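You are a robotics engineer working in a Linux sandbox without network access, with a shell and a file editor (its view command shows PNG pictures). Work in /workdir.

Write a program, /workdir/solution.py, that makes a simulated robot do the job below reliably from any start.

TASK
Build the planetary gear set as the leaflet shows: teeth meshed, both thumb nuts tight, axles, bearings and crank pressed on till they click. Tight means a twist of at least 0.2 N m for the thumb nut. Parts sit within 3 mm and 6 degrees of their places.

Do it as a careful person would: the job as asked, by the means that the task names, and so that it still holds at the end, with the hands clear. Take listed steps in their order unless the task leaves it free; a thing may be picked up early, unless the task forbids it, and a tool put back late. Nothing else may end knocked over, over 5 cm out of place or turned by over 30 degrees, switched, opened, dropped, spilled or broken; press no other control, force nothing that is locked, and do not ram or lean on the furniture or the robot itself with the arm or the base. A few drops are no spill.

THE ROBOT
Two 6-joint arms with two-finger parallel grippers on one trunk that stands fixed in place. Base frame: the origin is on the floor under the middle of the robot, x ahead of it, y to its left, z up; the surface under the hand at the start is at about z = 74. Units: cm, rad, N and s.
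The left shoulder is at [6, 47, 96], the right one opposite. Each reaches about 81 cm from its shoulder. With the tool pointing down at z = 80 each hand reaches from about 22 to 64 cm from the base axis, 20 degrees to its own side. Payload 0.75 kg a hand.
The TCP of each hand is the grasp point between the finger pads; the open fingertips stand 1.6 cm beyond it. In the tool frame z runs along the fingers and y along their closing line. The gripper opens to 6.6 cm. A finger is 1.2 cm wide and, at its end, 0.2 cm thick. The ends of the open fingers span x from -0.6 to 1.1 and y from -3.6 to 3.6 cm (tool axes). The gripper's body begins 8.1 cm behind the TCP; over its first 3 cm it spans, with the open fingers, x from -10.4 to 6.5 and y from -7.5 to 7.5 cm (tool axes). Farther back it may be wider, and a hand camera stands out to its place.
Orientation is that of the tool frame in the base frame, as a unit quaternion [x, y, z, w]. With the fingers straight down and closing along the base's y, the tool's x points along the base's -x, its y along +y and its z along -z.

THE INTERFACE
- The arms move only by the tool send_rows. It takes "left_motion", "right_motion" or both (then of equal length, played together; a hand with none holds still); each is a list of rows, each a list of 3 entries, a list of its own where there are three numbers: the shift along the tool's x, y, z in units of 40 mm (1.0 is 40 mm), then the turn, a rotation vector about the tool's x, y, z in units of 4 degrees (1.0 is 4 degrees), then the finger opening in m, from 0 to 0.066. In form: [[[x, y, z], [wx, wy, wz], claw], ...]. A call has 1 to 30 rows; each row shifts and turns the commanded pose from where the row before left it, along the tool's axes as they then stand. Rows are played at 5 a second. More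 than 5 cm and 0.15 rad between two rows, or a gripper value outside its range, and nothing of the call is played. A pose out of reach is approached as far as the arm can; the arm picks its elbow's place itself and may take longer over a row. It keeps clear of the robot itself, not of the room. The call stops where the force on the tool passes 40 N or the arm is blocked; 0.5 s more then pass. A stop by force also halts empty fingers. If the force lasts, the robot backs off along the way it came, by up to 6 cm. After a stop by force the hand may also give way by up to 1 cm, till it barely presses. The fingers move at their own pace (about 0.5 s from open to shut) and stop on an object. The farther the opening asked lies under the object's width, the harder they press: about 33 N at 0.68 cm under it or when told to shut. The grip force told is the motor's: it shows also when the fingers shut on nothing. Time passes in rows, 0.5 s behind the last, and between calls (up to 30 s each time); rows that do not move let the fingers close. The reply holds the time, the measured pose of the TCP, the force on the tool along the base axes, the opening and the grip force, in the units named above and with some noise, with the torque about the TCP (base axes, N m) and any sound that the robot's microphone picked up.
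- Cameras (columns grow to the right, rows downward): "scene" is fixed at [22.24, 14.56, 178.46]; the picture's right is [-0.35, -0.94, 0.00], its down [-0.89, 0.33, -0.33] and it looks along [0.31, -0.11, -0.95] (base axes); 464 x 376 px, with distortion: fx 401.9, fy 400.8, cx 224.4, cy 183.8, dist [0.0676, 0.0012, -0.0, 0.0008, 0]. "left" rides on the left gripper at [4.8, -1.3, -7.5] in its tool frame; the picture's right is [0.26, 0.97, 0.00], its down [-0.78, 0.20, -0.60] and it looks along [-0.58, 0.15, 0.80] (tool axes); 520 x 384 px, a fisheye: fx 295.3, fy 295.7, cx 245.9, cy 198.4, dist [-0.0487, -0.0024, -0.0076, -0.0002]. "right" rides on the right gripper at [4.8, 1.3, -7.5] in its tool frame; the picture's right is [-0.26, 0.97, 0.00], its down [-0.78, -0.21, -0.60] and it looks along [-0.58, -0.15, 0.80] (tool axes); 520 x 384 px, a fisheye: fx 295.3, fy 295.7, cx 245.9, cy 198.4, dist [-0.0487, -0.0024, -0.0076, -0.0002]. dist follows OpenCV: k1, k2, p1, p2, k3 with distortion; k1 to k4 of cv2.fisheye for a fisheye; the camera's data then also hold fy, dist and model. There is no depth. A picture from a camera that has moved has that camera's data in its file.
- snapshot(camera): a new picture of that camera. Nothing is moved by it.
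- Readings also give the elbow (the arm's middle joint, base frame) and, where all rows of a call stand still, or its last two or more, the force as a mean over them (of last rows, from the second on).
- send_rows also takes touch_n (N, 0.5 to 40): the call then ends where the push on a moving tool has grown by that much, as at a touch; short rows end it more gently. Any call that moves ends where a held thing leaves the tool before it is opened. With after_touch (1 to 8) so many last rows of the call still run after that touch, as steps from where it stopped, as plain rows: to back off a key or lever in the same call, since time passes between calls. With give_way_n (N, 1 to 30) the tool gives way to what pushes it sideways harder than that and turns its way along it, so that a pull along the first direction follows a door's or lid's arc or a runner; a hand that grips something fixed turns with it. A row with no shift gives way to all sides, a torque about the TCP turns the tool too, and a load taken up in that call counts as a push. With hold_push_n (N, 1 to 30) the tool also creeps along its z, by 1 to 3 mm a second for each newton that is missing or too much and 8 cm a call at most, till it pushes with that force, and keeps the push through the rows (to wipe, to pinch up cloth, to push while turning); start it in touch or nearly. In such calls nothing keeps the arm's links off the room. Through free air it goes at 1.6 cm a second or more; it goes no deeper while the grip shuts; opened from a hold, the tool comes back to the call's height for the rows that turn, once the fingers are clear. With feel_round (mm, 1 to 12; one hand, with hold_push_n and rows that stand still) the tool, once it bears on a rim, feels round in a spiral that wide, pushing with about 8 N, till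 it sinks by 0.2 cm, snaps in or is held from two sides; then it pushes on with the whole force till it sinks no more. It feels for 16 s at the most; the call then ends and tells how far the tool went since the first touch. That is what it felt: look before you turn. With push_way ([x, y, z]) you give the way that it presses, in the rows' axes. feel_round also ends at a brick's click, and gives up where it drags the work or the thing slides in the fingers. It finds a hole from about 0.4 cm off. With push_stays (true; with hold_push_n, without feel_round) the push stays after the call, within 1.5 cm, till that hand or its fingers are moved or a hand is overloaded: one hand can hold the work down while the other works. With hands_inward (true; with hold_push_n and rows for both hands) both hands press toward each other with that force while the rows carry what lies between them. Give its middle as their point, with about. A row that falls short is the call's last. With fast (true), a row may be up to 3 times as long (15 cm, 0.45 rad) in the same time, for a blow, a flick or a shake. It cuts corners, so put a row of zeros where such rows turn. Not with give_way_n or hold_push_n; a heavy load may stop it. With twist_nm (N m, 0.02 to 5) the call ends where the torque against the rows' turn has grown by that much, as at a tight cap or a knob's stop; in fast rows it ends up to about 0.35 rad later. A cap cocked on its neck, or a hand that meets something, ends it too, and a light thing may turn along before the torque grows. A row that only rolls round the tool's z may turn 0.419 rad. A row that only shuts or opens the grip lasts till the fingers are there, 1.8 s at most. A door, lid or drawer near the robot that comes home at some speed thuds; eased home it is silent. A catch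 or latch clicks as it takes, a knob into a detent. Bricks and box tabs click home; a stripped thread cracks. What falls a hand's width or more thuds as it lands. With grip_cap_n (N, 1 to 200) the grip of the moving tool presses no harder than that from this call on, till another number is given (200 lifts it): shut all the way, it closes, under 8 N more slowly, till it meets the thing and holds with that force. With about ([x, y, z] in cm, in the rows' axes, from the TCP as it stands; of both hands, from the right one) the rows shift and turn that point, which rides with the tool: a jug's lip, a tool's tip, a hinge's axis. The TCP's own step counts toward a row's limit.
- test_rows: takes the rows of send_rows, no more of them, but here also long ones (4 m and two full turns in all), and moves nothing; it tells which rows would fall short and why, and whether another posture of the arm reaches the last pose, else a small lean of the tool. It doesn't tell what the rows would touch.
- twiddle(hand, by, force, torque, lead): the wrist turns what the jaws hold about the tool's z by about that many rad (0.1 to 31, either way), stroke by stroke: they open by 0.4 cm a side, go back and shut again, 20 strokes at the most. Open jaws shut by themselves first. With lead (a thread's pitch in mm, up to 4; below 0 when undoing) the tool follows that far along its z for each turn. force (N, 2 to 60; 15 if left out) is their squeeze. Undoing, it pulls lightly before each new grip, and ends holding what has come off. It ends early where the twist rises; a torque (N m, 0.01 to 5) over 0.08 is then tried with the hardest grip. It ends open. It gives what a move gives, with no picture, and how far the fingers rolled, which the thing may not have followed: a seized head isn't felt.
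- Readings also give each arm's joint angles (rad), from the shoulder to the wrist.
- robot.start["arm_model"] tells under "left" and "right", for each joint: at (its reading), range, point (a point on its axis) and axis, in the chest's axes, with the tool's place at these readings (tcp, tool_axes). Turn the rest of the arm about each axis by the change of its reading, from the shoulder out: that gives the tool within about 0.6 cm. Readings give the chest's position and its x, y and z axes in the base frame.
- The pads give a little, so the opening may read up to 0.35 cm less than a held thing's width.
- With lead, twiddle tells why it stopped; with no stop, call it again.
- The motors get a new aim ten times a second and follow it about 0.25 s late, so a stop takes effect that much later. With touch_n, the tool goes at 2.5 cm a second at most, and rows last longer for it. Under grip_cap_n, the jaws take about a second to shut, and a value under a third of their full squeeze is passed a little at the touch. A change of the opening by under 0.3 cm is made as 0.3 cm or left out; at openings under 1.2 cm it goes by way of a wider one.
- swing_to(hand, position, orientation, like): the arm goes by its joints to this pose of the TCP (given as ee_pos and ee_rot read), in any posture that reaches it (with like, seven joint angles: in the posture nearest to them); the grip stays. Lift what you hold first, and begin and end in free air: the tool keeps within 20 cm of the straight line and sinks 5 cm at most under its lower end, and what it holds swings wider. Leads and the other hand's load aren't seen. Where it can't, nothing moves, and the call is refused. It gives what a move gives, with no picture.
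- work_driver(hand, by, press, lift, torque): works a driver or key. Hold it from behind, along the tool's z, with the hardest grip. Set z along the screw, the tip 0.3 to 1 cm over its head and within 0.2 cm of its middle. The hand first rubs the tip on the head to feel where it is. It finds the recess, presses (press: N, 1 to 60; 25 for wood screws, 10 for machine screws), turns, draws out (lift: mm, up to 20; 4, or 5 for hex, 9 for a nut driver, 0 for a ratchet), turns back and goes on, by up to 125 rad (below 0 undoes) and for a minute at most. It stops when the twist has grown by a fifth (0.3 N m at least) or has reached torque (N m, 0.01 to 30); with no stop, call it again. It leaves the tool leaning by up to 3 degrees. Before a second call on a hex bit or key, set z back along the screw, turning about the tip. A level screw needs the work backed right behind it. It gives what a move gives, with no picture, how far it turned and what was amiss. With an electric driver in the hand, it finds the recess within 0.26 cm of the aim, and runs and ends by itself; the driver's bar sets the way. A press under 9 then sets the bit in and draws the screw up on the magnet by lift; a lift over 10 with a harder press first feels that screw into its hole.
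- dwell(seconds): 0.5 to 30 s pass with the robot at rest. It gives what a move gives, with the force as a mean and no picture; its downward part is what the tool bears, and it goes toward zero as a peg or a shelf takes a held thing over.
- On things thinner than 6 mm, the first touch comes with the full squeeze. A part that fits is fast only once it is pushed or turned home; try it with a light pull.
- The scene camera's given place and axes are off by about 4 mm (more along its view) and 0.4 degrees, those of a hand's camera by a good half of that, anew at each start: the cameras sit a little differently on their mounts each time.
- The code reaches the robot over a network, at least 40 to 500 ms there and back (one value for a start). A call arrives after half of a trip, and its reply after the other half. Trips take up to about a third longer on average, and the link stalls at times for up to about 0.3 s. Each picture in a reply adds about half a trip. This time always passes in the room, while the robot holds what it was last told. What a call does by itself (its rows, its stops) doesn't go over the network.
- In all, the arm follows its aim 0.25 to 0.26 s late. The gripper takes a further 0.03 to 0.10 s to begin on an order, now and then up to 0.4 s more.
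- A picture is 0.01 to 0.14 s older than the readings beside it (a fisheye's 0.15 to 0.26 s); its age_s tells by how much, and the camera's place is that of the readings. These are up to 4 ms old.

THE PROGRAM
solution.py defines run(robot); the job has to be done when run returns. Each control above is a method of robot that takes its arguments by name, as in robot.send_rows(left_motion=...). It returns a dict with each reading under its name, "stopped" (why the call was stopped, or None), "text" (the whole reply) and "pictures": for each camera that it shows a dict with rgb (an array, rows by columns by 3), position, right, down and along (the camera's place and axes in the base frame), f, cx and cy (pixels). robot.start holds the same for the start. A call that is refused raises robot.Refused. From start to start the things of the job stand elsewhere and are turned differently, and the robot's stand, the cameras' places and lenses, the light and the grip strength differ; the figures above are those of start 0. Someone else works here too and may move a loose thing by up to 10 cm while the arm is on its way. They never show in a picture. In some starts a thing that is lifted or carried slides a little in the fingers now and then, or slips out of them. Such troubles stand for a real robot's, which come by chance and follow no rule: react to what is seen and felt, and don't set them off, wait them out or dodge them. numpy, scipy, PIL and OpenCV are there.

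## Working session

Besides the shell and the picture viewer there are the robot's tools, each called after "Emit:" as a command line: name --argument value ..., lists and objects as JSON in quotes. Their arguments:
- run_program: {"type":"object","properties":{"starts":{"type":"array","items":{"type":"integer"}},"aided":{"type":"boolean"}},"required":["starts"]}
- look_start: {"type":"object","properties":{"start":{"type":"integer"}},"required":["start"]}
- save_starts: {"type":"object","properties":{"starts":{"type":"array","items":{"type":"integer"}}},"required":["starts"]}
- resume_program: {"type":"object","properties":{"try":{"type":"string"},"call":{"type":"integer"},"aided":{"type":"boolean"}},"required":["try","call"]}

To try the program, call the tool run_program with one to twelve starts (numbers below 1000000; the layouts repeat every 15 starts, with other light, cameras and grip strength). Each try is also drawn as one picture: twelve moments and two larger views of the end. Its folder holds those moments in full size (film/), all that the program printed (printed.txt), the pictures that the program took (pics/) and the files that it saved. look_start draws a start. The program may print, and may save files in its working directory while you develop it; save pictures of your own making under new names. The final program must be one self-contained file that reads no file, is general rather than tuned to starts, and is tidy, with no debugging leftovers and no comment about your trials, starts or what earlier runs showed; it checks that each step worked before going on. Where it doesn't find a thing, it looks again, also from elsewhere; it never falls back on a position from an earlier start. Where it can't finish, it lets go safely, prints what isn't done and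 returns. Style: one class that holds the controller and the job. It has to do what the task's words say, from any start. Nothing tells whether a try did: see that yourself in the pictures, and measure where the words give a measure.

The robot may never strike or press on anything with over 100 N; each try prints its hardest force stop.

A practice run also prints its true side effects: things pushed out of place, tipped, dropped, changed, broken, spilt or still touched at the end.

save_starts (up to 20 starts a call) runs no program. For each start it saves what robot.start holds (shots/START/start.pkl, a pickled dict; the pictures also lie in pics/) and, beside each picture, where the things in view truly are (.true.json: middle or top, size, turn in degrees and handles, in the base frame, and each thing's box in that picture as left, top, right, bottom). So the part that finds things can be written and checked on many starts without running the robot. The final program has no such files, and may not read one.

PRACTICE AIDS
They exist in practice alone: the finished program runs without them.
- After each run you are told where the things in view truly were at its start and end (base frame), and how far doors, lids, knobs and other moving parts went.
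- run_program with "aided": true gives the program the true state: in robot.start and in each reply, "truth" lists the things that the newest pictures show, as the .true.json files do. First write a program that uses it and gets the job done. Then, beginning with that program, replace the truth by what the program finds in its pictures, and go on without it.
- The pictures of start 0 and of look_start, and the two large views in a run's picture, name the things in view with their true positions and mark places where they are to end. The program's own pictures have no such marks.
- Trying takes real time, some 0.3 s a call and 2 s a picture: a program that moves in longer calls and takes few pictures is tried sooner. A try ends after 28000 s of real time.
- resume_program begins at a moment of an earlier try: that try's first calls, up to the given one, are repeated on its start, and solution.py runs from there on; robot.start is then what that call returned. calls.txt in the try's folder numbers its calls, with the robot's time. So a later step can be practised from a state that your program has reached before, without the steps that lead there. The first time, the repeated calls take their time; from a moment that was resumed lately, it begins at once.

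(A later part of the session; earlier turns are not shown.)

Emit:
run_program --starts '[1,7,11,14]' --aided true

```text
start 1: the program ran to its end; ended at 880 s after 548 calls; force stops 0; side effects: pg spacer0 on the floor; pg nut0 on the floor; picture: runs/039_start1/film.png
truly, at the start (base frame, cm): gear set base middle [61.7, -6.9, 77.9], turned -81.0 degrees; planet gear middle [45.5, 25.8, 75.3], turned -106.0 degrees; planet gear middle [50.9, 34.3, 75.3], turned -84.0 degrees; planet gear middle [57.3, 25.4, 75.3], turned -86.0 degrees; planet gear middle [66.2, 37.0, 75.3], turned -80.0 degrees; ring gear middle [53.0, 14.3, 74.7], turned -93.0 degrees; sun gear middle [62.2, -31.6, 78.5], turned -72.0 degrees; bridge bar middle [67.3, 16.5, 74.5], turned -71.0 degrees; spacer sleeve middle [50.7, -19.6, 75.7], turned -90.0 degrees; spacer sleeve middle [58.2, -22.9, 75.7], turned -61.0 degrees; shaft collar middle [55.1, -34.2, 74.5], turned -66.0 degrees; planet axle middle [66.1, -28.7, 76.3], turned -72.0 degrees; planet axle middle [67.4, -32.7, 76.3], turned -72.0 degrees; planet axle middle [68.7, -36.7, 76.3], turned -72.0 degrees; planet axle middle [70.0, -40.7, 76.3], turned -72.0 degrees; ball bearing middle [64.1, -37.3, 76.5], turned -72.0 degrees
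truly, at the end (base frame, cm): gear set base middle [49.1, -17.6, 77.9], turned -81.0 degrees; planet gear middle [45.5, 25.8, 75.3], turned -106.0 degrees; planet gear middle [50.9, 34.3, 75.3], turned -84.0 degrees; planet gear middle [57.3, 25.4, 75.3], turned -86.0 degrees; planet gear middle [66.2, 37.0, 75.3], turned -80.0 degrees; ring gear middle [53.0, 14.3, 74.7], turned -93.0 degrees; sun gear middle [60.2, -31.6, 79.1], turned -73.0 degrees; bridge bar middle [67.3, 16.5, 74.5], turned -71.0 degrees; spacer sleeve middle [58.2, -55.8, 0.8], turned 59.0 degrees; spacer sleeve middle [58.8, -43.7, 74.8], turned 30.0 degrees; shaft collar middle [48.5, -14.9, 76.5], turned 38.0 degrees; planet axle middle [48.5, -19.1, 77.9], turned -92.0 degrees; planet axle middle [50.7, -13.3, 76.4], turned 9.0 degrees; planet axle middle [66.3, -34.2, 76.0], turned 40.0 degrees; planet axle middle [68.0, -40.7, 77.5], turned -72.0 degrees; ball bearing middle [62.7, -38.7, 76.2], turned -67.0 degrees

start 7: the program crashed; ended at 365 s after 244 calls; force stops 0; side effects: none; picture: runs/039_start7/film.png
truly, at the start (base frame, cm): gear set base middle [59.0, -9.5, 77.9], turned -85.0 degrees; planet gear middle [43.9, 22.9, 75.3], turned -106.0 degrees; planet gear middle [45.0, 36.5, 75.3], turned -71.0 degrees; planet gear middle [52.7, 24.0, 75.3], turned -68.0 degrees; planet gear middle [65.1, 37.3, 75.3], turned -36.0 degrees; ring gear middle [49.5, 10.9, 74.7], turned -92.0 degrees; sun gear middle [66.4, -29.6, 78.5], turned -106.0 degrees; bridge bar middle [65.6, 16.1, 74.5], turned -107.0 degrees; spacer sleeve middle [49.0, -24.3, 75.7], turned -69.0 degrees; spacer sleeve middle [43.9, -23.1, 75.7], turned -56.0 degrees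; shaft collar middle [52.1, -34.1, 74.5], turned -113.0 degrees; planet axle middle [71.3, -29.4, 76.3], turned -106.0 degrees; planet axle middle [70.1, -33.5, 76.3], turned -106.0 degrees; planet axle middle [69.0, -37.5, 76.3], turned -106.0 degrees; planet axle middle [67.9, -41.6, 76.3], turned -106.0 degrees; ball bearing middle [64.8, -35.4, 76.5], turned -106.0 degrees
truly, at the end (base frame, cm): gear set base middle [52.5, -17.3, 77.9], turned -38.0 degrees; planet gear middle [43.9, 22.9, 75.3], turned -106.0 degrees; planet gear middle [45.0, 36.5, 75.3], turned -71.0 degrees; planet gear middle [52.7, 24.0, 75.3], turned -68.0 degrees; planet gear middle [65.1, 37.3, 75.3], turned -36.0 degrees; ring gear middle [49.5, 10.9, 74.7], turned -92.0 degrees; sun gear middle [66.4, -29.6, 78.5], turned -106.0 degrees; bridge bar middle [65.6, 16.1, 74.5], turned -107.0 degrees; spacer sleeve middle [61.6, -47.9, 75.7], turned -102.0 degrees; spacer sleeve middle [41.7, -26.9, 75.7], turned -53.0 degrees; shaft collar middle [52.1, -34.1, 74.5], turned -113.0 degrees; planet axle middle [71.3, -29.4, 76.3], turned -106.0 degrees; planet axle middle [70.1, -33.5, 76.3], turned -106.0 degrees; planet axle middle [69.0, -37.5, 76.3], turned -106.0 degrees; planet axle middle [67.9, -41.6, 76.3], turned -106.0 degrees; ball bearing middle [64.8, -35.4, 76.5], turned -106.0 degrees
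Trying again: the plate isn't where it was.
Traceback (most recent call last):
  File "/workdir/dropdata.py", line 7, in run
    b.set_up(); b.bring_plate_near(); checkpoint(b,'site'); h='right'
                ~~~~~~~~~~~~~~~~~~^^
  File "/workdir/gear.py", line 1567, in bring_plate_near
    self.persist(self.pull, self.plate, index, goal)
    ~~~~~~~~~~~~^^^^^^^^^^^^^^^^^^^^^^^^^^^^^^^^^^^^
  File "/workdir/gear.py", line 1872, in persist
    return action(part, *arguments)
  File "/workdir/gear.py", line 1554, in pull
    self.go(hand, raised(self.tool(hand), 6), pace=1.5)
    ~~~~~~~^^^^^^^^^^^^^^^^^^^^^^^^^^^^^^^^^^^^^^^^^^^^
  File "/workdir/gear.py", line 906, in go
    raise RuntimeError("a pose is out of reach")
RuntimeError: a pose is out of reach

start 11: the program ran to its end; ended at 831 s after 527 calls; force stops 0; side effects: none; picture: runs/039_start11/film.png
truly, at the start (base frame, cm): gear set base middle [59.9, -7.8, 77.9], turned -81.0 degrees; planet gear middle [48.6, 26.3, 75.3], turned -96.0 degrees; planet gear middle [46.8, 34.3, 75.3], turned -110.0 degrees; planet gear middle [60.8, 22.3, 75.3], turned -79.0 degrees; planet gear middle [60.4, 31.9, 75.3], turned -66.0 degrees; ring gear middle [49.3, 14.0, 74.7], turned -95.0 degrees; sun gear middle [65.0, -25.0, 78.5], turned -103.0 degrees; bridge bar middle [68.6, 15.9, 74.5], turned -92.0 degrees; spacer sleeve middle [42.6, -21.9, 75.7], turned -88.0 degrees; spacer sleeve middle [45.8, -26.2, 75.7], turned -122.0 degrees; shaft collar middle [63.4, -42.7, 74.5], turned -79.0 degrees; planet axle middle [69.8, -24.5, 76.3], turned -103.0 degrees; planet axle middle [68.9, -28.6, 76.3], turned -103.0 degrees; planet axle middle [68.0, -32.7, 76.3], turned -103.0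 degrees; planet axle middle [67.0, -36.8, 76.3], turned -103.0 degrees; ball bearing middle [63.7, -30.8, 76.5], turned -103.0 degrees
truly, at the end (base frame, cm): gear set base middle [47.7, -17.9, 77.9], turned -93.0 degrees; planet gear middle [48.6, 26.3, 75.3], turned -96.0 degrees; planet gear middle [46.8, 34.3, 75.3], turned -110.0 degrees; planet gear middle [60.8, 22.3, 75.3], turned -79.0 degrees; planet gear middle [60.4, 31.9, 75.3], turned -66.0 degrees; ring gear middle [49.3, 14.0, 74.7], turned -95.0 degrees; sun gear middle [53.8, -34.8, 77.7], turned -114.0 degrees; bridge bar middle [68.6, 15.9, 74.5], turned -92.0 degrees; spacer sleeve middle [45.4, -17.9, 76.6], turned 6.0 degrees; spacer sleeve middle [40.9, -36.9, 74.8], turned 34.0 degrees; shaft collar middle [43.2, -10.8, 76.3], turned 156.0 degrees; planet axle middle [69.1, -24.0, 77.5], turned -104.0 degrees; planet axle middle [48.0, -18.8, 76.2], turned -175.0 degrees; planet axle middle [47.1, -14.7, 76.3], turned -64.0 degrees; planet axle middle [61.6, -48.8, 76.1], turned -113.0 degrees; ball bearing middle [63.0, -30.9, 76.5], turned -104.0 degrees
skip bearing RuntimeError('a place of the bearing is out of reach')

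start 14: the program ran to its end; ended at 978 s after 652 calls; force stops 0; side effects: none; picture: runs/039_start14/film.png
truly, at the start (base frame, cm): gear set base middle [62.1, -8.7, 77.9], turned -99.0 degrees; planet gear middle [47.0, 25.5, 75.3], turned -84.0 degrees; planet gear middle [48.0, 37.6, 75.3], turned -83.0 degrees; planet gear middle [64.5, 29.5, 75.3], turned -58.0 degrees; planet gear middle [61.1, 36.7, 75.3], turned -94.0 degrees; ring gear middle [55.3, 11.7, 74.7], turned -95.0 degrees; sun gear middle [64.5, -30.5, 78.5], turned -107.0 degrees; bridge bar middle [69.4, 15.5, 74.5], turned -99.0 degrees; spacer sleeve middle [42.8, -12.9, 75.7], turned -128.0 degrees; spacer sleeve middle [46.4, -28.0, 75.7], turned -112.0 degrees; shaft collar middle [45.7, -33.1, 74.5], turned -96.0 degrees; planet axle middle [69.4, -30.3, 76.3], turned -107.0 degrees; planet axle middle [68.1, -34.4, 76.3], turned -107.0 degrees; planet axle middle [66.9, -38.4, 76.3], turned -107.0 degrees; planet axle middle [65.7, -42.4, 76.3], turned -107.0 degrees; ball bearing middle [62.8, -36.2, 76.5], turned -107.0 degrees
truly, at the end (base frame, cm): gear set base middle [49.1, -19.8, 77.9], turned -96.0 degrees; planet gear middle [47.0, 25.5, 75.3], turned -84.0 degrees; planet gear middle [48.0, 37.6, 75.3], turned -83.0 degrees; planet gear middle [64.5, 29.5, 75.3], turned -58.0 degrees; planet gear middle [61.1, 36.7, 75.3], turned -94.0 degrees; ring gear middle [55.3, 11.7, 74.7], turned -95.0 degrees; sun gear middle [63.4, -29.7, 79.1], turned -107.0 degrees; bridge bar middle [69.4, 15.5, 74.5], turned -99.0 degrees; spacer sleeve middle [41.7, -13.0, 75.7], turned -123.0 degrees; spacer sleeve middle [50.8, -15.2, 76.6],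 turned 22.0 degrees; shaft collar middle [52.4, -26.7, 76.5], turned -26.0 degrees; planet axle middle [68.1, -30.1, 77.5], turned -107.0 degrees; planet axle middle [46.0, -48.5, 74.6], turned -180.0 degrees; planet axle middle [49.4, -24.1, 77.9], turned -65.0 degrees; planet axle middle [53.0, -50.3, 76.1], turned -102.0 degrees; ball bearing middle [41.9, -34.0, 74.3], turned -100.0 degrees
Trying again: the sleeve isn't where it was.
Trying again: the sleeve isn't where it was.
Trying again: the sleeve isn't where it was.
Trying again: the sleeve isn't where it was.
Trying again: the sleeve isn't where it was.
Trying again: the sleeve isn't where it was.
Trying again: the sleeve isn't where it was.
skip sleeve RuntimeError("the sleeve can't be handled")
```

```bash
cd /workdir && wc -l src/*.py && ls
```

```text
   179 src/a_head.py
   251 src/b_shapes.py
   362 src/c_vision.py
   448 src/d_control.py
   242 src/e_hand.py
    86 src/f_site.py
   263 src/g_job.py
    85 src/h_top.py
  1916 total
__pycache__
an1.py
ba.py
brief.sh
build.py
cal0.py
calls.py
crank.py
crop.py
dev.py
devrun.py
dims.py
dims2.py
dropdata.py
e1.py
e2.py
e3.py
ed.py
final.py
fing.py
fit0.py
gear.py
geo.py
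handview.py
j2.py
j3.py
job.py
joints.py
kin.py
knob.py
maps.py
mont.py
nut.py
off.py
ortho.py
pic.py
pics
plan.py
plotsweep.py
res.sh
runs
shots
slides.py
solution.py
src
src_038
start0
surv.py
t1.py
t2.py
t3.py
up.py
v
vis.py
```

```bash
cd /workdir && cat src/a_head.py src/b_shapes.py
```

```text
"""Builds the planetary gear set of the leaflet with two soft arms and their cameras.

Lengths are in cm, poses are 4 x 4 matrices in the base frame unless a name says otherwise.
"""
from types import SimpleNamespace

import cv2
import numpy as np
from scipy.linalg import block_diag
from scipy.optimize import least_squares
from scipy.spatial.transform import Rotation

TABLE = 74.0
# The corners of the area in which parts are looked for.
BENCH = np.array([[33.0, -66.0], [75.0, 56.0]])
# Places on the table that together show a hand its half of that area, with y counted toward its own side.
OUTLOOKS = ((48, 20), (48, 42), (62, 32), (44, 4), (62, 12), (60, 52), (68, 38))
UP = np.array([0.0, 0.0, 1.0])
SHOULDER = {"left": np.array([6.0, 47.0, 96.0]), "right": np.array([6.0, -47.0, 96.0])}
MIRROR = {"left": -1, "right": 1}
JOINT_LOW = np.array([-3.05, -1.81, 0.04, -3.05, -1.83, -3.05])
JOINT_HIGH = np.array([3.05, 1.22, 3.10, 3.05, 2.19, 3.05])
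# Half the range of commands over which friction keeps each joint still (rad).
DEAD_BAND = np.array([2.3, 14.0, 7.5, 3.5, 4.0, 4.0]) * 1e-3
# The joints' stiffness (N m per rad), and those that make fine moves: waist, shoulder, wrist and roll.
STIFFNESS = np.array([370.0, 370.0, 370.0, 130.0, 130.0, 130.0])
FINE_JOINTS = [0, 1, 4, 5]
# The middle of the fingers' ends in the tool frame, and their widest opening.
TIPS = np.array([0.3, 0.0, 1.7])
OPEN = 6.6
EXACT = 1e-4
# The fingertips travel at this height, above all that stands on the table.
SAFE = 87.0
# How far from its shoulder a hand works well with its fingers straight down.
UPRIGHT_REACH = 56.8
# How much wider than a part the fingers open to take it, and to leave it.
TAKING, LEAVING = 1.8, 1.0
# A part that leans by more degrees than this has to be turned up.
TOPPLED = 50
# Raised where a step has to be begun anew; a RuntimeError ends the job.
Mishap = InterruptedError


# ---------------------------------------------------------------- geometry

def rot_z(angle):
    c, s = np.cos(angle), np.sin(angle)
    return np.array([[c, -s, 0.0], [s, c, 0.0], [0.0, 0.0, 1.0]])


def rot_y(angle):
    c, s = np.cos(angle), np.sin(angle)
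    return np.array([[c, 0.0, s], [0.0, 1.0, 0.0], [-s, 0.0, c]])


def turn(vector):
    return Rotation.from_rotvec(vector).as_matrix()


def turn_vector(matrix):
    return Rotation.from_matrix(matrix).as_rotvec()


def pose(place, axes=None):
    out = np.eye(4)
    out[:3, 3] = place
    if axes is not None:
        out[:3, :3] = axes
    return out


def upright(x, y, z=TABLE, yaw=0.0):
    return pose([x, y, z], rot_z(yaw))


def inverse(frame):
    return pose(-frame[:3, 3] @ frame[:3, :3], frame[:3, :3].T)


def apply(frame, points):
    return np.asarray(points) @ frame[:3, :3].T + frame[:3, 3]


def shifted(frame, by):
    return pose(frame[:3, 3] + by, frame[:3, :3])


def raised(frame, height):
    return shifted(frame, height * UP)


def difference(goal, frame):
    """The shift and the turn, along the base's axes, that take frame to goal."""
    return np.r_[goal[:3, 3] - frame[:3, 3], turn_vector(goal[:3, :3] @ frame[:3, :3].T)]


def moved(frame, step):
    return pose(frame[:3, 3] + step[:3], turn(step[3:]) @ frame[:3, :3])


def bridged(start, end):
    """The poses from one to another, in steps that a row may take."""
    step = difference(end, start)
    only_rolls = np.allclose(start[:3, 2:], end[:3, 2:], rtol=0, atol=1e-9)
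    count = int(max(np.linalg.norm(step[:3]) / 4.8, np.linalg.norm(step[3:]) / (0.41 if only_rolls else 0.145))) + 1
    return [moved(start, step * (k + 1) / count) for k in range(count)]


def yaw_of(frame):
    return np.arctan2(frame[1, 0] - frame[0, 1], frame[0, 0] + frame[1, 1])


def lean_of(frame):
    """The angle between a frame's z and the vertical, in degrees."""
    return np.degrees(np.arccos(np.clip(frame[2, 2], -1, 1)))


def levelled(frame):
    return upright(*frame[:3, 3], yaw_of(frame))


def wrap(angle, period=2 * np.pi):
    return (angle + period / 2) % period - period / 2


def heading(angle):
    return np.array([np.cos(angle), np.sin(angle), 0.0])


def apart(a, b):
    """The level distance of two places."""
    return np.linalg.norm(np.asarray(a)[..., :2] - np.asarray(b)[..., :2], axis=-1)


def hand_pose(tips, azimuth, tilt=0.0):
    """The tool with its fingertips at a place, facing the azimuth and pointing ahead by the tilt."""
    axes = rot_z(azimuth) @ rot_y(np.pi - tilt)
    return pose(np.asarray(tips) - axes @ TIPS, axes)


def bearing(hand, place):
    x, y = np.asarray(place)[:2] - SHOULDER[hand][:2]
    return np.arctan2(y, x)


def arm_pose(hand, joints):
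    m = MIRROR[hand]
    waist = rot_z(m * joints[0])
    forearm = waist @ rot_y(joints[1] + joints[2])
    wrist = SHOULDER[hand] + waist @ rot_y(joints[1]) @ [5.955, 0.0, 30.0] + 30.0 * forearm[:, 2]
    axes = forearm @ rot_z(m * joints[3]) @ rot_y(joints[4]) @ rot_z(m * joints[5])
    return pose(wrist + 19.98 * axes[:, 2], axes)


def arm_joints(hand, tool):
    """The joints that reach a pose with elbow up and wrist bent down, or None."""
    m = MIRROR[hand]
    wrist = tool[:3, 3] - 19.98 * tool[:3, 2] - SHOULDER[hand]
    upper, crook = np.hypot(5.955, 30.0), np.arctan2(5.955, 30.0)
    cosine = (wrist @ wrist - upper ** 2 - 30.0 ** 2) / (2 * upper * 30.0)
    if abs(cosine) > 1:
        return None
    elbow, waist = np.arccos(cosine), np.arctan2(wrist[1], wrist[0])
    pitch = (np.arctan2(np.hypot(wrist[0], wrist[1]), wrist[2])
             - np.arctan2(30.0 * np.sin(elbow), upper + 30.0 * cosine))
    rest = (rot_z(waist) @ rot_y(pitch + elbow)).T @ tool[:3, :3]
    return np.array([m * waist, pitch - crook, elbow + crook, m * np.arctan2(rest[1, 2], rest[0, 2]),
                     np.arccos(np.clip(rest[2, 2], -1, 1)), m * np.arctan2(rest[2, 1], -rest[2, 0])])


def strain_of(joints):
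    """Nothing for a posture well away from the joints' ends and from straight ones; endless for one too near."""
    if joints is None:
        return np.inf
    slack = min(joints[2] - 0.5, joints[4] - 0.2, 1.7 - abs(joints[3]),
                np.min(joints - JOINT_LOW) - 0.05, np.min(JOINT_HIGH - joints + [0, 0.15, 0, 0, 0, 0]) - 0.2)
    return np.inf if slack < 0 or joints[1] > JOINT_HIGH[1] - 0.06 else 6 * max(0.28 - slack, 0)


# ---------------------------------------------------------------- the parts

def circle(radius, x=0.0, y=0.0, count=36):
    angle = np.arange(count) * 2 * np.pi / count
    return np.c_[x + radius * np.cos(angle), y + radius * np.sin(angle)]


def polygon(corners, spacing):
    corners = np.asarray(corners, float)
    sides = zip(corners, np.roll(corners, -1, axis=0))
    return np.vstack([np.linspace(a, b, max(1, round(np.linalg.norm(b - a) / spacing)), endpoint=False)
                      for a, b in sides])


def rectangle(half_x, half_y, spacing):
    return polygon([[half_x, half_y], [-half_x, half_y], [-half_x, -half_y], [half_x, -half_y]], spacing)


def toothed(count, flank, spacing):
    """A gear's outline with a tooth on the x axis; flank lists (radius, half width) from root to tip."""
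    flank = np.asarray(flank, float)
    tooth = np.vstack([flank * [1, -1], flank[::-1]])
    return polygon(np.vstack([tooth @ rot_z(2 * np.pi * k / count)[:2, :2].T for k in range(count)]), spacing)


def shape(colour, solids, marks=()):
    """A part as the cameras see it, standing on z = 0.

    Solids are prisms (outlines, bottom, top) of one colour. Marks are level outlines
    (points, height, colour) with that colour on their left.
    """
    return {"colour": colour, "solids": solids, "marks": list(marks),
            "radius": max(np.linalg.norm(lines[0], axis=1).max() for lines, _, _ in solids),
            "height": max(top for _, _, top in solids)}


PLATE_TOP = 1.8
POST_TOP = 7.8
SHAFT_TOP = 8.7
# The foot of the crank's peg in the crank's frame.
PEG = np.array([1.8, 0.0, 1.6])
# How far the plate may seem to have moved between two looks (a covariance).
PLATE_DOUBT = np.diag(np.square([0.3, 0.3, 0.15, 0.01, 0.01, 0.02]))
PLATE_CORNERS = np.array([[9.8, 7.2], [-9.8, 7.2], [-9.8, -7.2], [9.8, -7.2]])
# The plate follows a post that is pulled as a trailer of this length does.
TRAIL = 24.0
POSTS = np.array([[8.0, 0.0, 0.0], [-8.0, 0.0, 0.0]])
AXLES = np.array([[3.6, 0.0, 0.0], [-3.6, 0.0, 0.0], [0.0, 3.6, 0.0], [0.0, -3.6, 0.0]])
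# The leaflet's steps: each part, where its foot sits on the plate, and the height at which it starts onto that seat.
STEPS = [("bearing", 1.2 * UP, PLATE_TOP), *[("axle", at + 0.6 * UP, PLATE_TOP) for at in AXLES],
         ("ring", PLATE_TOP * UP, PLATE_TOP), *[("planet", at + 1.9 * UP, 4.8) for at in AXLES],
         ("sun", 1.3 * UP, 1.9), *[("sleeve", at + PLATE_TOP * UP, POST_TOP) for at in POSTS],
         ("bridge", 5.2 * UP, POST_TOP), ("bearing", 5.6 * UP, SHAFT_TOP),
         *[("nut", at + 6.2 * UP, POST_TOP) for at in POSTS], ("collar", 6.3 * UP, SHAFT_TOP),
         ("crank", 7.5 * UP, SHAFT_TOP), ("knob", 9.1 * UP, 9.9)]
# The parts that click home: the opening of the fingertips that press on them, and the height of the face they press.
PRESSED = {"bearing": (1.35, 0.7), "axle": (0.0, 1.32), "crank": (0.0, 1.6), "knob": (0.0, 2.8)}
# How far above its seat a part may stand that only needs to be pressed or screwed home.
PLAY = {"bearing": 0.8, "axle": 0.9, "crank": 0.9, "knob": 0.8, "nut": 1.2}
# The twist (N m), beyond the wrist's own friction, at which a nut is safely tighter than asked.
TIGHT = 0.34
# The parts that are told by their colour, the large ones first; axles and bearings are found by their rack.
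KIT = {"plate": 1, "ring": 1, "bridge": 1, "sun": 1, "crank": 1, "planet": 4, "knob": 1, "collar": 1, "nut": 2,
       "sleeve": 2}
# The parts that are put aside when they come nearer than CLEAR to the plate's way.
SMALL = ("crank", "knob", "collar", "nut", "sleeve")
CLEAR = 1.6
# Where the parts stand in their rack, whose x runs along the row of axles.
RACK = {"axle": [[x, 0.0, 0.2] for x in (6.3, 2.1, -2.1, -6.3)], "sun": [[-4.8, -4.6, 0.8]],
        "bearing": [[1.2, -4.6, 2.2], [6.2, -4.6, 2.2]]}
# How far above its foot each part is taken, and its width there.
GRIPS = {"bearing": (0.4, 2.2), "axle": (1.9, 0.8), "ring": (0.5, 1.3), "planet": (1.7, 1.8), "sun": (2.25, 1.8),
         "sleeve": (1.9, 1.8), "bridge": (0.35, 3.2), "nut": (0.3, 2.75), "collar": (0.45, 1.55),
         "crank": (0.55, 5.25), "knob": (1.7, 1.5), "post": (3.3, 0.8)}
TOOTH_PITCH = {"ring": np.pi / 18, "planet": np.pi / 6, "sun": np.pi / 6, "nut": np.pi / 5}
# The parts that keep some play on the plate, so that they can't tell where it is.
PLAYING = ("ring", "planet", "sun", "nut", "knob")
# The room that a part takes up, as rounded blocks: x, y, half length, half width, rounding, top.
BULKS = {"plate": [(0, 0, 9.8, 7.2, 0, PLATE_TOP), (8, 0, 0, 0, 0.4, POST_TOP), (-8, 0, 0, 0, 0.4, POST_TOP)],
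         "bridge": [(0, 0, 9.4, 1.6, 0, 1.0)], "rack": [(0, -2.3, 8.5, 4.5, 0, 1.2)],
         "axle": [(0, 0, 0, 0, 0.65, 1.45), (0, 0, 0, 0, 0.4, 4.2)],
         "planet": [(0, 0, 0, 0, 2.0, 1.1), (0, 0, 0, 0, 0.9, 2.6)],
         "sun": [(0, 0, 0, 0, 2.0, 1.9), (0, 0, 0, 0, 0.9, 2.9), (0, 0, 0, 0, 0.4, 7.4)]}
PINION = toothed(12, [[1.44, .21], [1.8, .14], [2.0, .04]], 0.16)
SEAL = [(circle(0.94), 0.7, "dark"), (circle(0.6, count=20)[::-1], 0.7, "dark")]
SHAPES = {
    "plate": shape("grey", [([rectangle(9.8, 7.2, 0.45)], 0.4, PLATE_TOP)]),
    "post": shape("any", [([circle(0.4, count=16)], PLATE_TOP, POST_TOP - 0.1)]),
    "shaft": shape("any", [([circle(0.4, count=16)], 2.9, 7.3)]),
    "bearing": shape(None, [([circle(1.1)], 0, 0.7)], SEAL),
    "axle": shape(None, [([circle(0.4, count=16)], 0, 4.2), ([circle(0.65, count=24)], 1.2, 1.32)],
                  [(circle(0.65, count=24), 1.32, "steel"), (circle(0.39, count=16), 4.12, "steel")]),
    "set axle": shape(None, [([circle(0.4, count=16)], 0, 4.2), ([circle(0.65, count=24)], 1.2, 1.32)],
                      [(circle(0.65, count=24), 1.32, "any"), (circle(0.37, count=16), 4.16, "any")]),
    "held axle": shape("any", [([circle(0.4, count=24)], 0.05, 1.5), ([circle(0.65, count=32)], 1.2, 1.32)],
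                       [(circle(0.33, count=16), 4.2, "any")]),
    "ring": shape("blue", [([circle(6.6, count=120), toothed(36, [[5.72, .27], [5.2, .03]], 0.3)[::-1]], 0, 1.4)]),
    "planet": shape("yellow", [([PINION], 0, 1.1), ([circle(0.89)], 1.1, 2.6)],
                    [(circle(0.42, count=20), 2.6, "dark")]),
    "sun": shape("red", [([PINION], 1.0, 1.9), ([circle(0.9)], 1.9, 2.9)]),
    "sleeve": shape("white", [([circle(0.9)], 0.08, 3.36)], [(circle(0.44, count=20), 3.36, "dark")]),
    "bridge": shape("orange", [([rectangle(9.4, 1.6, 0.4)], 0, 1.0)],
                    [(circle(0.445, x, 0, 14), 1.0, "dark") for x, _, _ in POSTS]),
    "nut": shape("dark", [([circle(np.tile([1.41, 1.36, 1.32, 1.32, 1.36], 10), count=50)], 0.5, 1.4)],
                 [(circle(0.63, count=20)[::-1], 1.35, "dark")]),
    "collar": shape("green", [([circle(0.78)], 0, 1.05)], [(circle(0.42, count=20), 1.05, "dark")]),
    "crank": shape("green", [([circle(2.61, count=60)], 0.3, 1.6)]),
    "knob": shape("purple", [([circle(0.7)], 0.05, 1.3), ([circle(0.77)], 1.3, 2.55), ([circle(0.6)], 2.55, 2.8)]),
}


def new_part(kind, frame):
    return SimpleNamespace(kind=kind, frame=frame, built=False, lost=False, fast=False, held=None)


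def blocks_of(part):
    rows = BULKS.get(part.kind) or [(0, 0, 0, 0, SHAPES[part.kind]["radius"], SHAPES[part.kind]["height"])]
    return [(inverse(part.frame @ upright(x, y, top)), [half_x, half_y], rounding)
            for x, y, half_x, half_y, rounding, top in rows]


def clearance(points, parts):
    """How far points stay from the table and from parts; a gap above them counts fourfold."""
    least = 4 * (points[:, 2].min() - TABLE)
    for part in parts:
        for to_top, half, rounding in blocks_of(part):
            local = apply(to_top, points)
            beside = np.linalg.norm(np.maximum(np.abs(local[:, :2]) - half, 0), axis=1) - rounding
            least = min(least, np.maximum(beside, 4 * local[:, 2]).min())
    return least


def room(kind, frame, parts):
    """How far a part's outline at a frame stays from those of other parts."""
    line = SHAPES[kind]["solids"][0][0][0]
    points = apply(frame, np.c_[np.vstack([line, 0.5 * line, [[0, 0]]]), np.zeros(2 * len(line) + 1)])
    return min([99.0] + [np.linalg.norm(np.maximum(np.abs(apply(to_top, points)[:, :2]) - half, 0), axis=1).min()
                         - rounding for part in parts for to_top, half, rounding in blocks_of(part)[:1]])


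def outline_on_table(part):
    """Points round the room that a part takes up, and how far it reaches beyond them."""
    to_top, half, rounding = blocks_of(part)[0]
    line = rectangle(*half, 2.0) if any(half) else np.zeros((1, 2))
    return apply(inverse(to_top), np.c_[line, np.zeros(len(line))])[:, :2], rounding


def plate_points(states, points):
    """Where points of the plate are at each of its states (x, y, yaw), all as complex numbers."""
    return (states[..., :1] + 1j * states[..., 1:2]) + np.exp(1j * states[..., 2:]) * (points[:, 0] + 1j * points[:, 1])


def plate_gap(states, part):
    """How far the plate stays from a part, over the states along the second last axis."""
    points, rounding = outline_on_table(part)
    local = (points @ [1, 1j] - (states[..., :1] + 1j * states[..., 1:2])) * np.exp(-1j * states[..., 2:])
    beyond = np.abs([local.real, local.imag]).T - PLATE_CORNERS[0]
    return (np.linalg.norm(np.maximum(beyond, 0), axis=-1) + np.minimum(beyond.max(axis=-1), 0)).T.min(axis=(-1, -2)) - rounding


def pulled(states, side, goal):
    """The plate's states on its way while the post on one side (1 or -1) is pulled straight to a goal."""
    arm = side * POSTS[0, 0]
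    yaw = states[:, 2]
    post = states[:, 0] + 1j * states[:, 1] + arm * np.exp(1j * yaw)
    step, way = (goal - post) / 6, []
    for _ in range(6):
        post, yaw = post + step, yaw + side * (step * np.exp(-1j * yaw)).imag / TRAIL
        middle = post - arm * np.exp(1j * yaw)
        way.append(np.c_[middle.real, middle.imag, yaw])
    return np.stack(way, axis=1)


def holds_of(kind, tilt, off_middle):
    """The ways to hold a part with the fingers at a tilt to its axis, as its pose in the tool frame."""
    spots, height = [(0, 0)], GRIPS[kind][0] + 0.3 * abs(np.sin(tilt))
    if kind == "ring":
        spots = [(0, 5.9), (0, -5.9)]
    elif kind == "post":
        spots = [(1.6 * np.sin(tilt), 0)]
    elif kind == "bridge" and off_middle:
        spots = [(x, 0) for x in (0, 3, -3)]
    elif abs(tilt) > np.radians(41):
        spots = [(min(0.2 * GRIPS[kind][1], 0.4) * np.sin(tilt), 0)]
    elif kind == "nut":
        spots = [(-TIPS[0], 0)]
    return [inverse(hand_pose([x, y, height], 0, tilt)) for x, y in spots]


def nearest_turn(part, frame, standing):
    """A part's frame, turned about its own axis as near to another frame as leaves it the same to the fingers."""
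    own = levelled(part.frame) if standing else part.frame
    yaw = yaw_of(inverse(own) @ frame)
    return own @ upright(0, 0, 0, yaw - wrap(yaw, np.pi) if part.kind == "bridge" else yaw)


def surface_of(kind):
    """The corners of a part's solids."""
    return np.vstack([np.c_[lines[0], np.full(len(lines[0]), z)] for lines, *ends in SHAPES[kind]["solids"] for z in ends])


def resting(kind, frame):
    """A part's frame, lowered or raised till the part touches the table."""
    if lean_of(frame) < 4:
        return raised(frame, TABLE - frame[2, 3])
    return raised(frame, TABLE - apply(frame, surface_of(kind))[:, 2].min())


def yaws_of(kind):
    """The turns about its axis that leave a part the same to the fingers."""
    return [0, np.pi] if kind == "bridge" else np.radians(np.arange(0, 360, 10))


def finger_sections(opening, side):
    """The corners of one finger's cross-sections from its end to its root, in the tool frame."""
    sections = [(0.0, -0.2, 0.82, 0.1), (2.5, -1.1, 1.3, 1.35), (5.0, -2.1, 2.0, 2.55), (5.8, -2.4, 2.85, 2.85),
                (6.6, -2.7, 3.1, 3.0), (7.5, -2.6, 2.6, 3.0), (9.3, -2.1, 2.1, 3.0)]
    return np.array([[[x, side * (opening / 2 + y), 1.6 - depth]
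                      for x, y in ((back, .1 * depth), (front, .1 * depth), (front, outer), (back, outer))]
                     for depth, back, front, outer in sections])


def hand_points(hand, opening):
    """Points all over the fingers, the gripper's body and its camera, in the tool frame."""
    points = []
    for side in (1, -1):
        sections = finger_sections(opening, side)
        rings = np.concatenate([np.linspace(sections, np.roll(sections, 1, axis=1), 4, endpoint=False)[k]
                                for k in range(4)], axis=1)
        points.append(np.linspace(rings[:-1], rings[1:], 3, endpoint=False).reshape(-1, 3))
    points.append([[x, y, -7.8] for x in (-2.5, 0, 2.5) for y in np.arange(-7.5, 7.6, 1.5)])
    points.append([[x, 1.3 * MIRROR[hand] + y, z] for x, z in ((4, -8), (5, -7.4), (6.4, -8.6)) for y in (-1, 0, 1)])
    points.append([[x, y, -10.5] for x in (-5, -8, -10.5) for y in (-2.5, 0, 2.5)])
    return np.vstack(points)


def finger_outline(hand):
    """Points and tangents on the edges of the open fingers' ends, in the tool frame."""
    points, tangents = [], []
    for side in (1, -1):
        near = side == MIRROR[hand]
        back, front = np.array([-0.2, -0.008, 1.616]), np.array([0.82, -0.008, 1.616])
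        edges = [([1.18, 1.09, -0.384], front + [0, 0.136 * near, 0], 12), (front, back, 7),
                 (back, [-1.275, 0.294, -1.384], 14)]
        for start, end, count in edges:
            line = (np.linspace(start, end, count + 4)[2:-2] + [0, OPEN / 2, 0]) * [1, side, 1]
            points.append(line)
            tangents.append(np.tile(side * (line[1] - line[0]), (count, 1)))
    return np.vstack(points), np.vstack(tangents)
```

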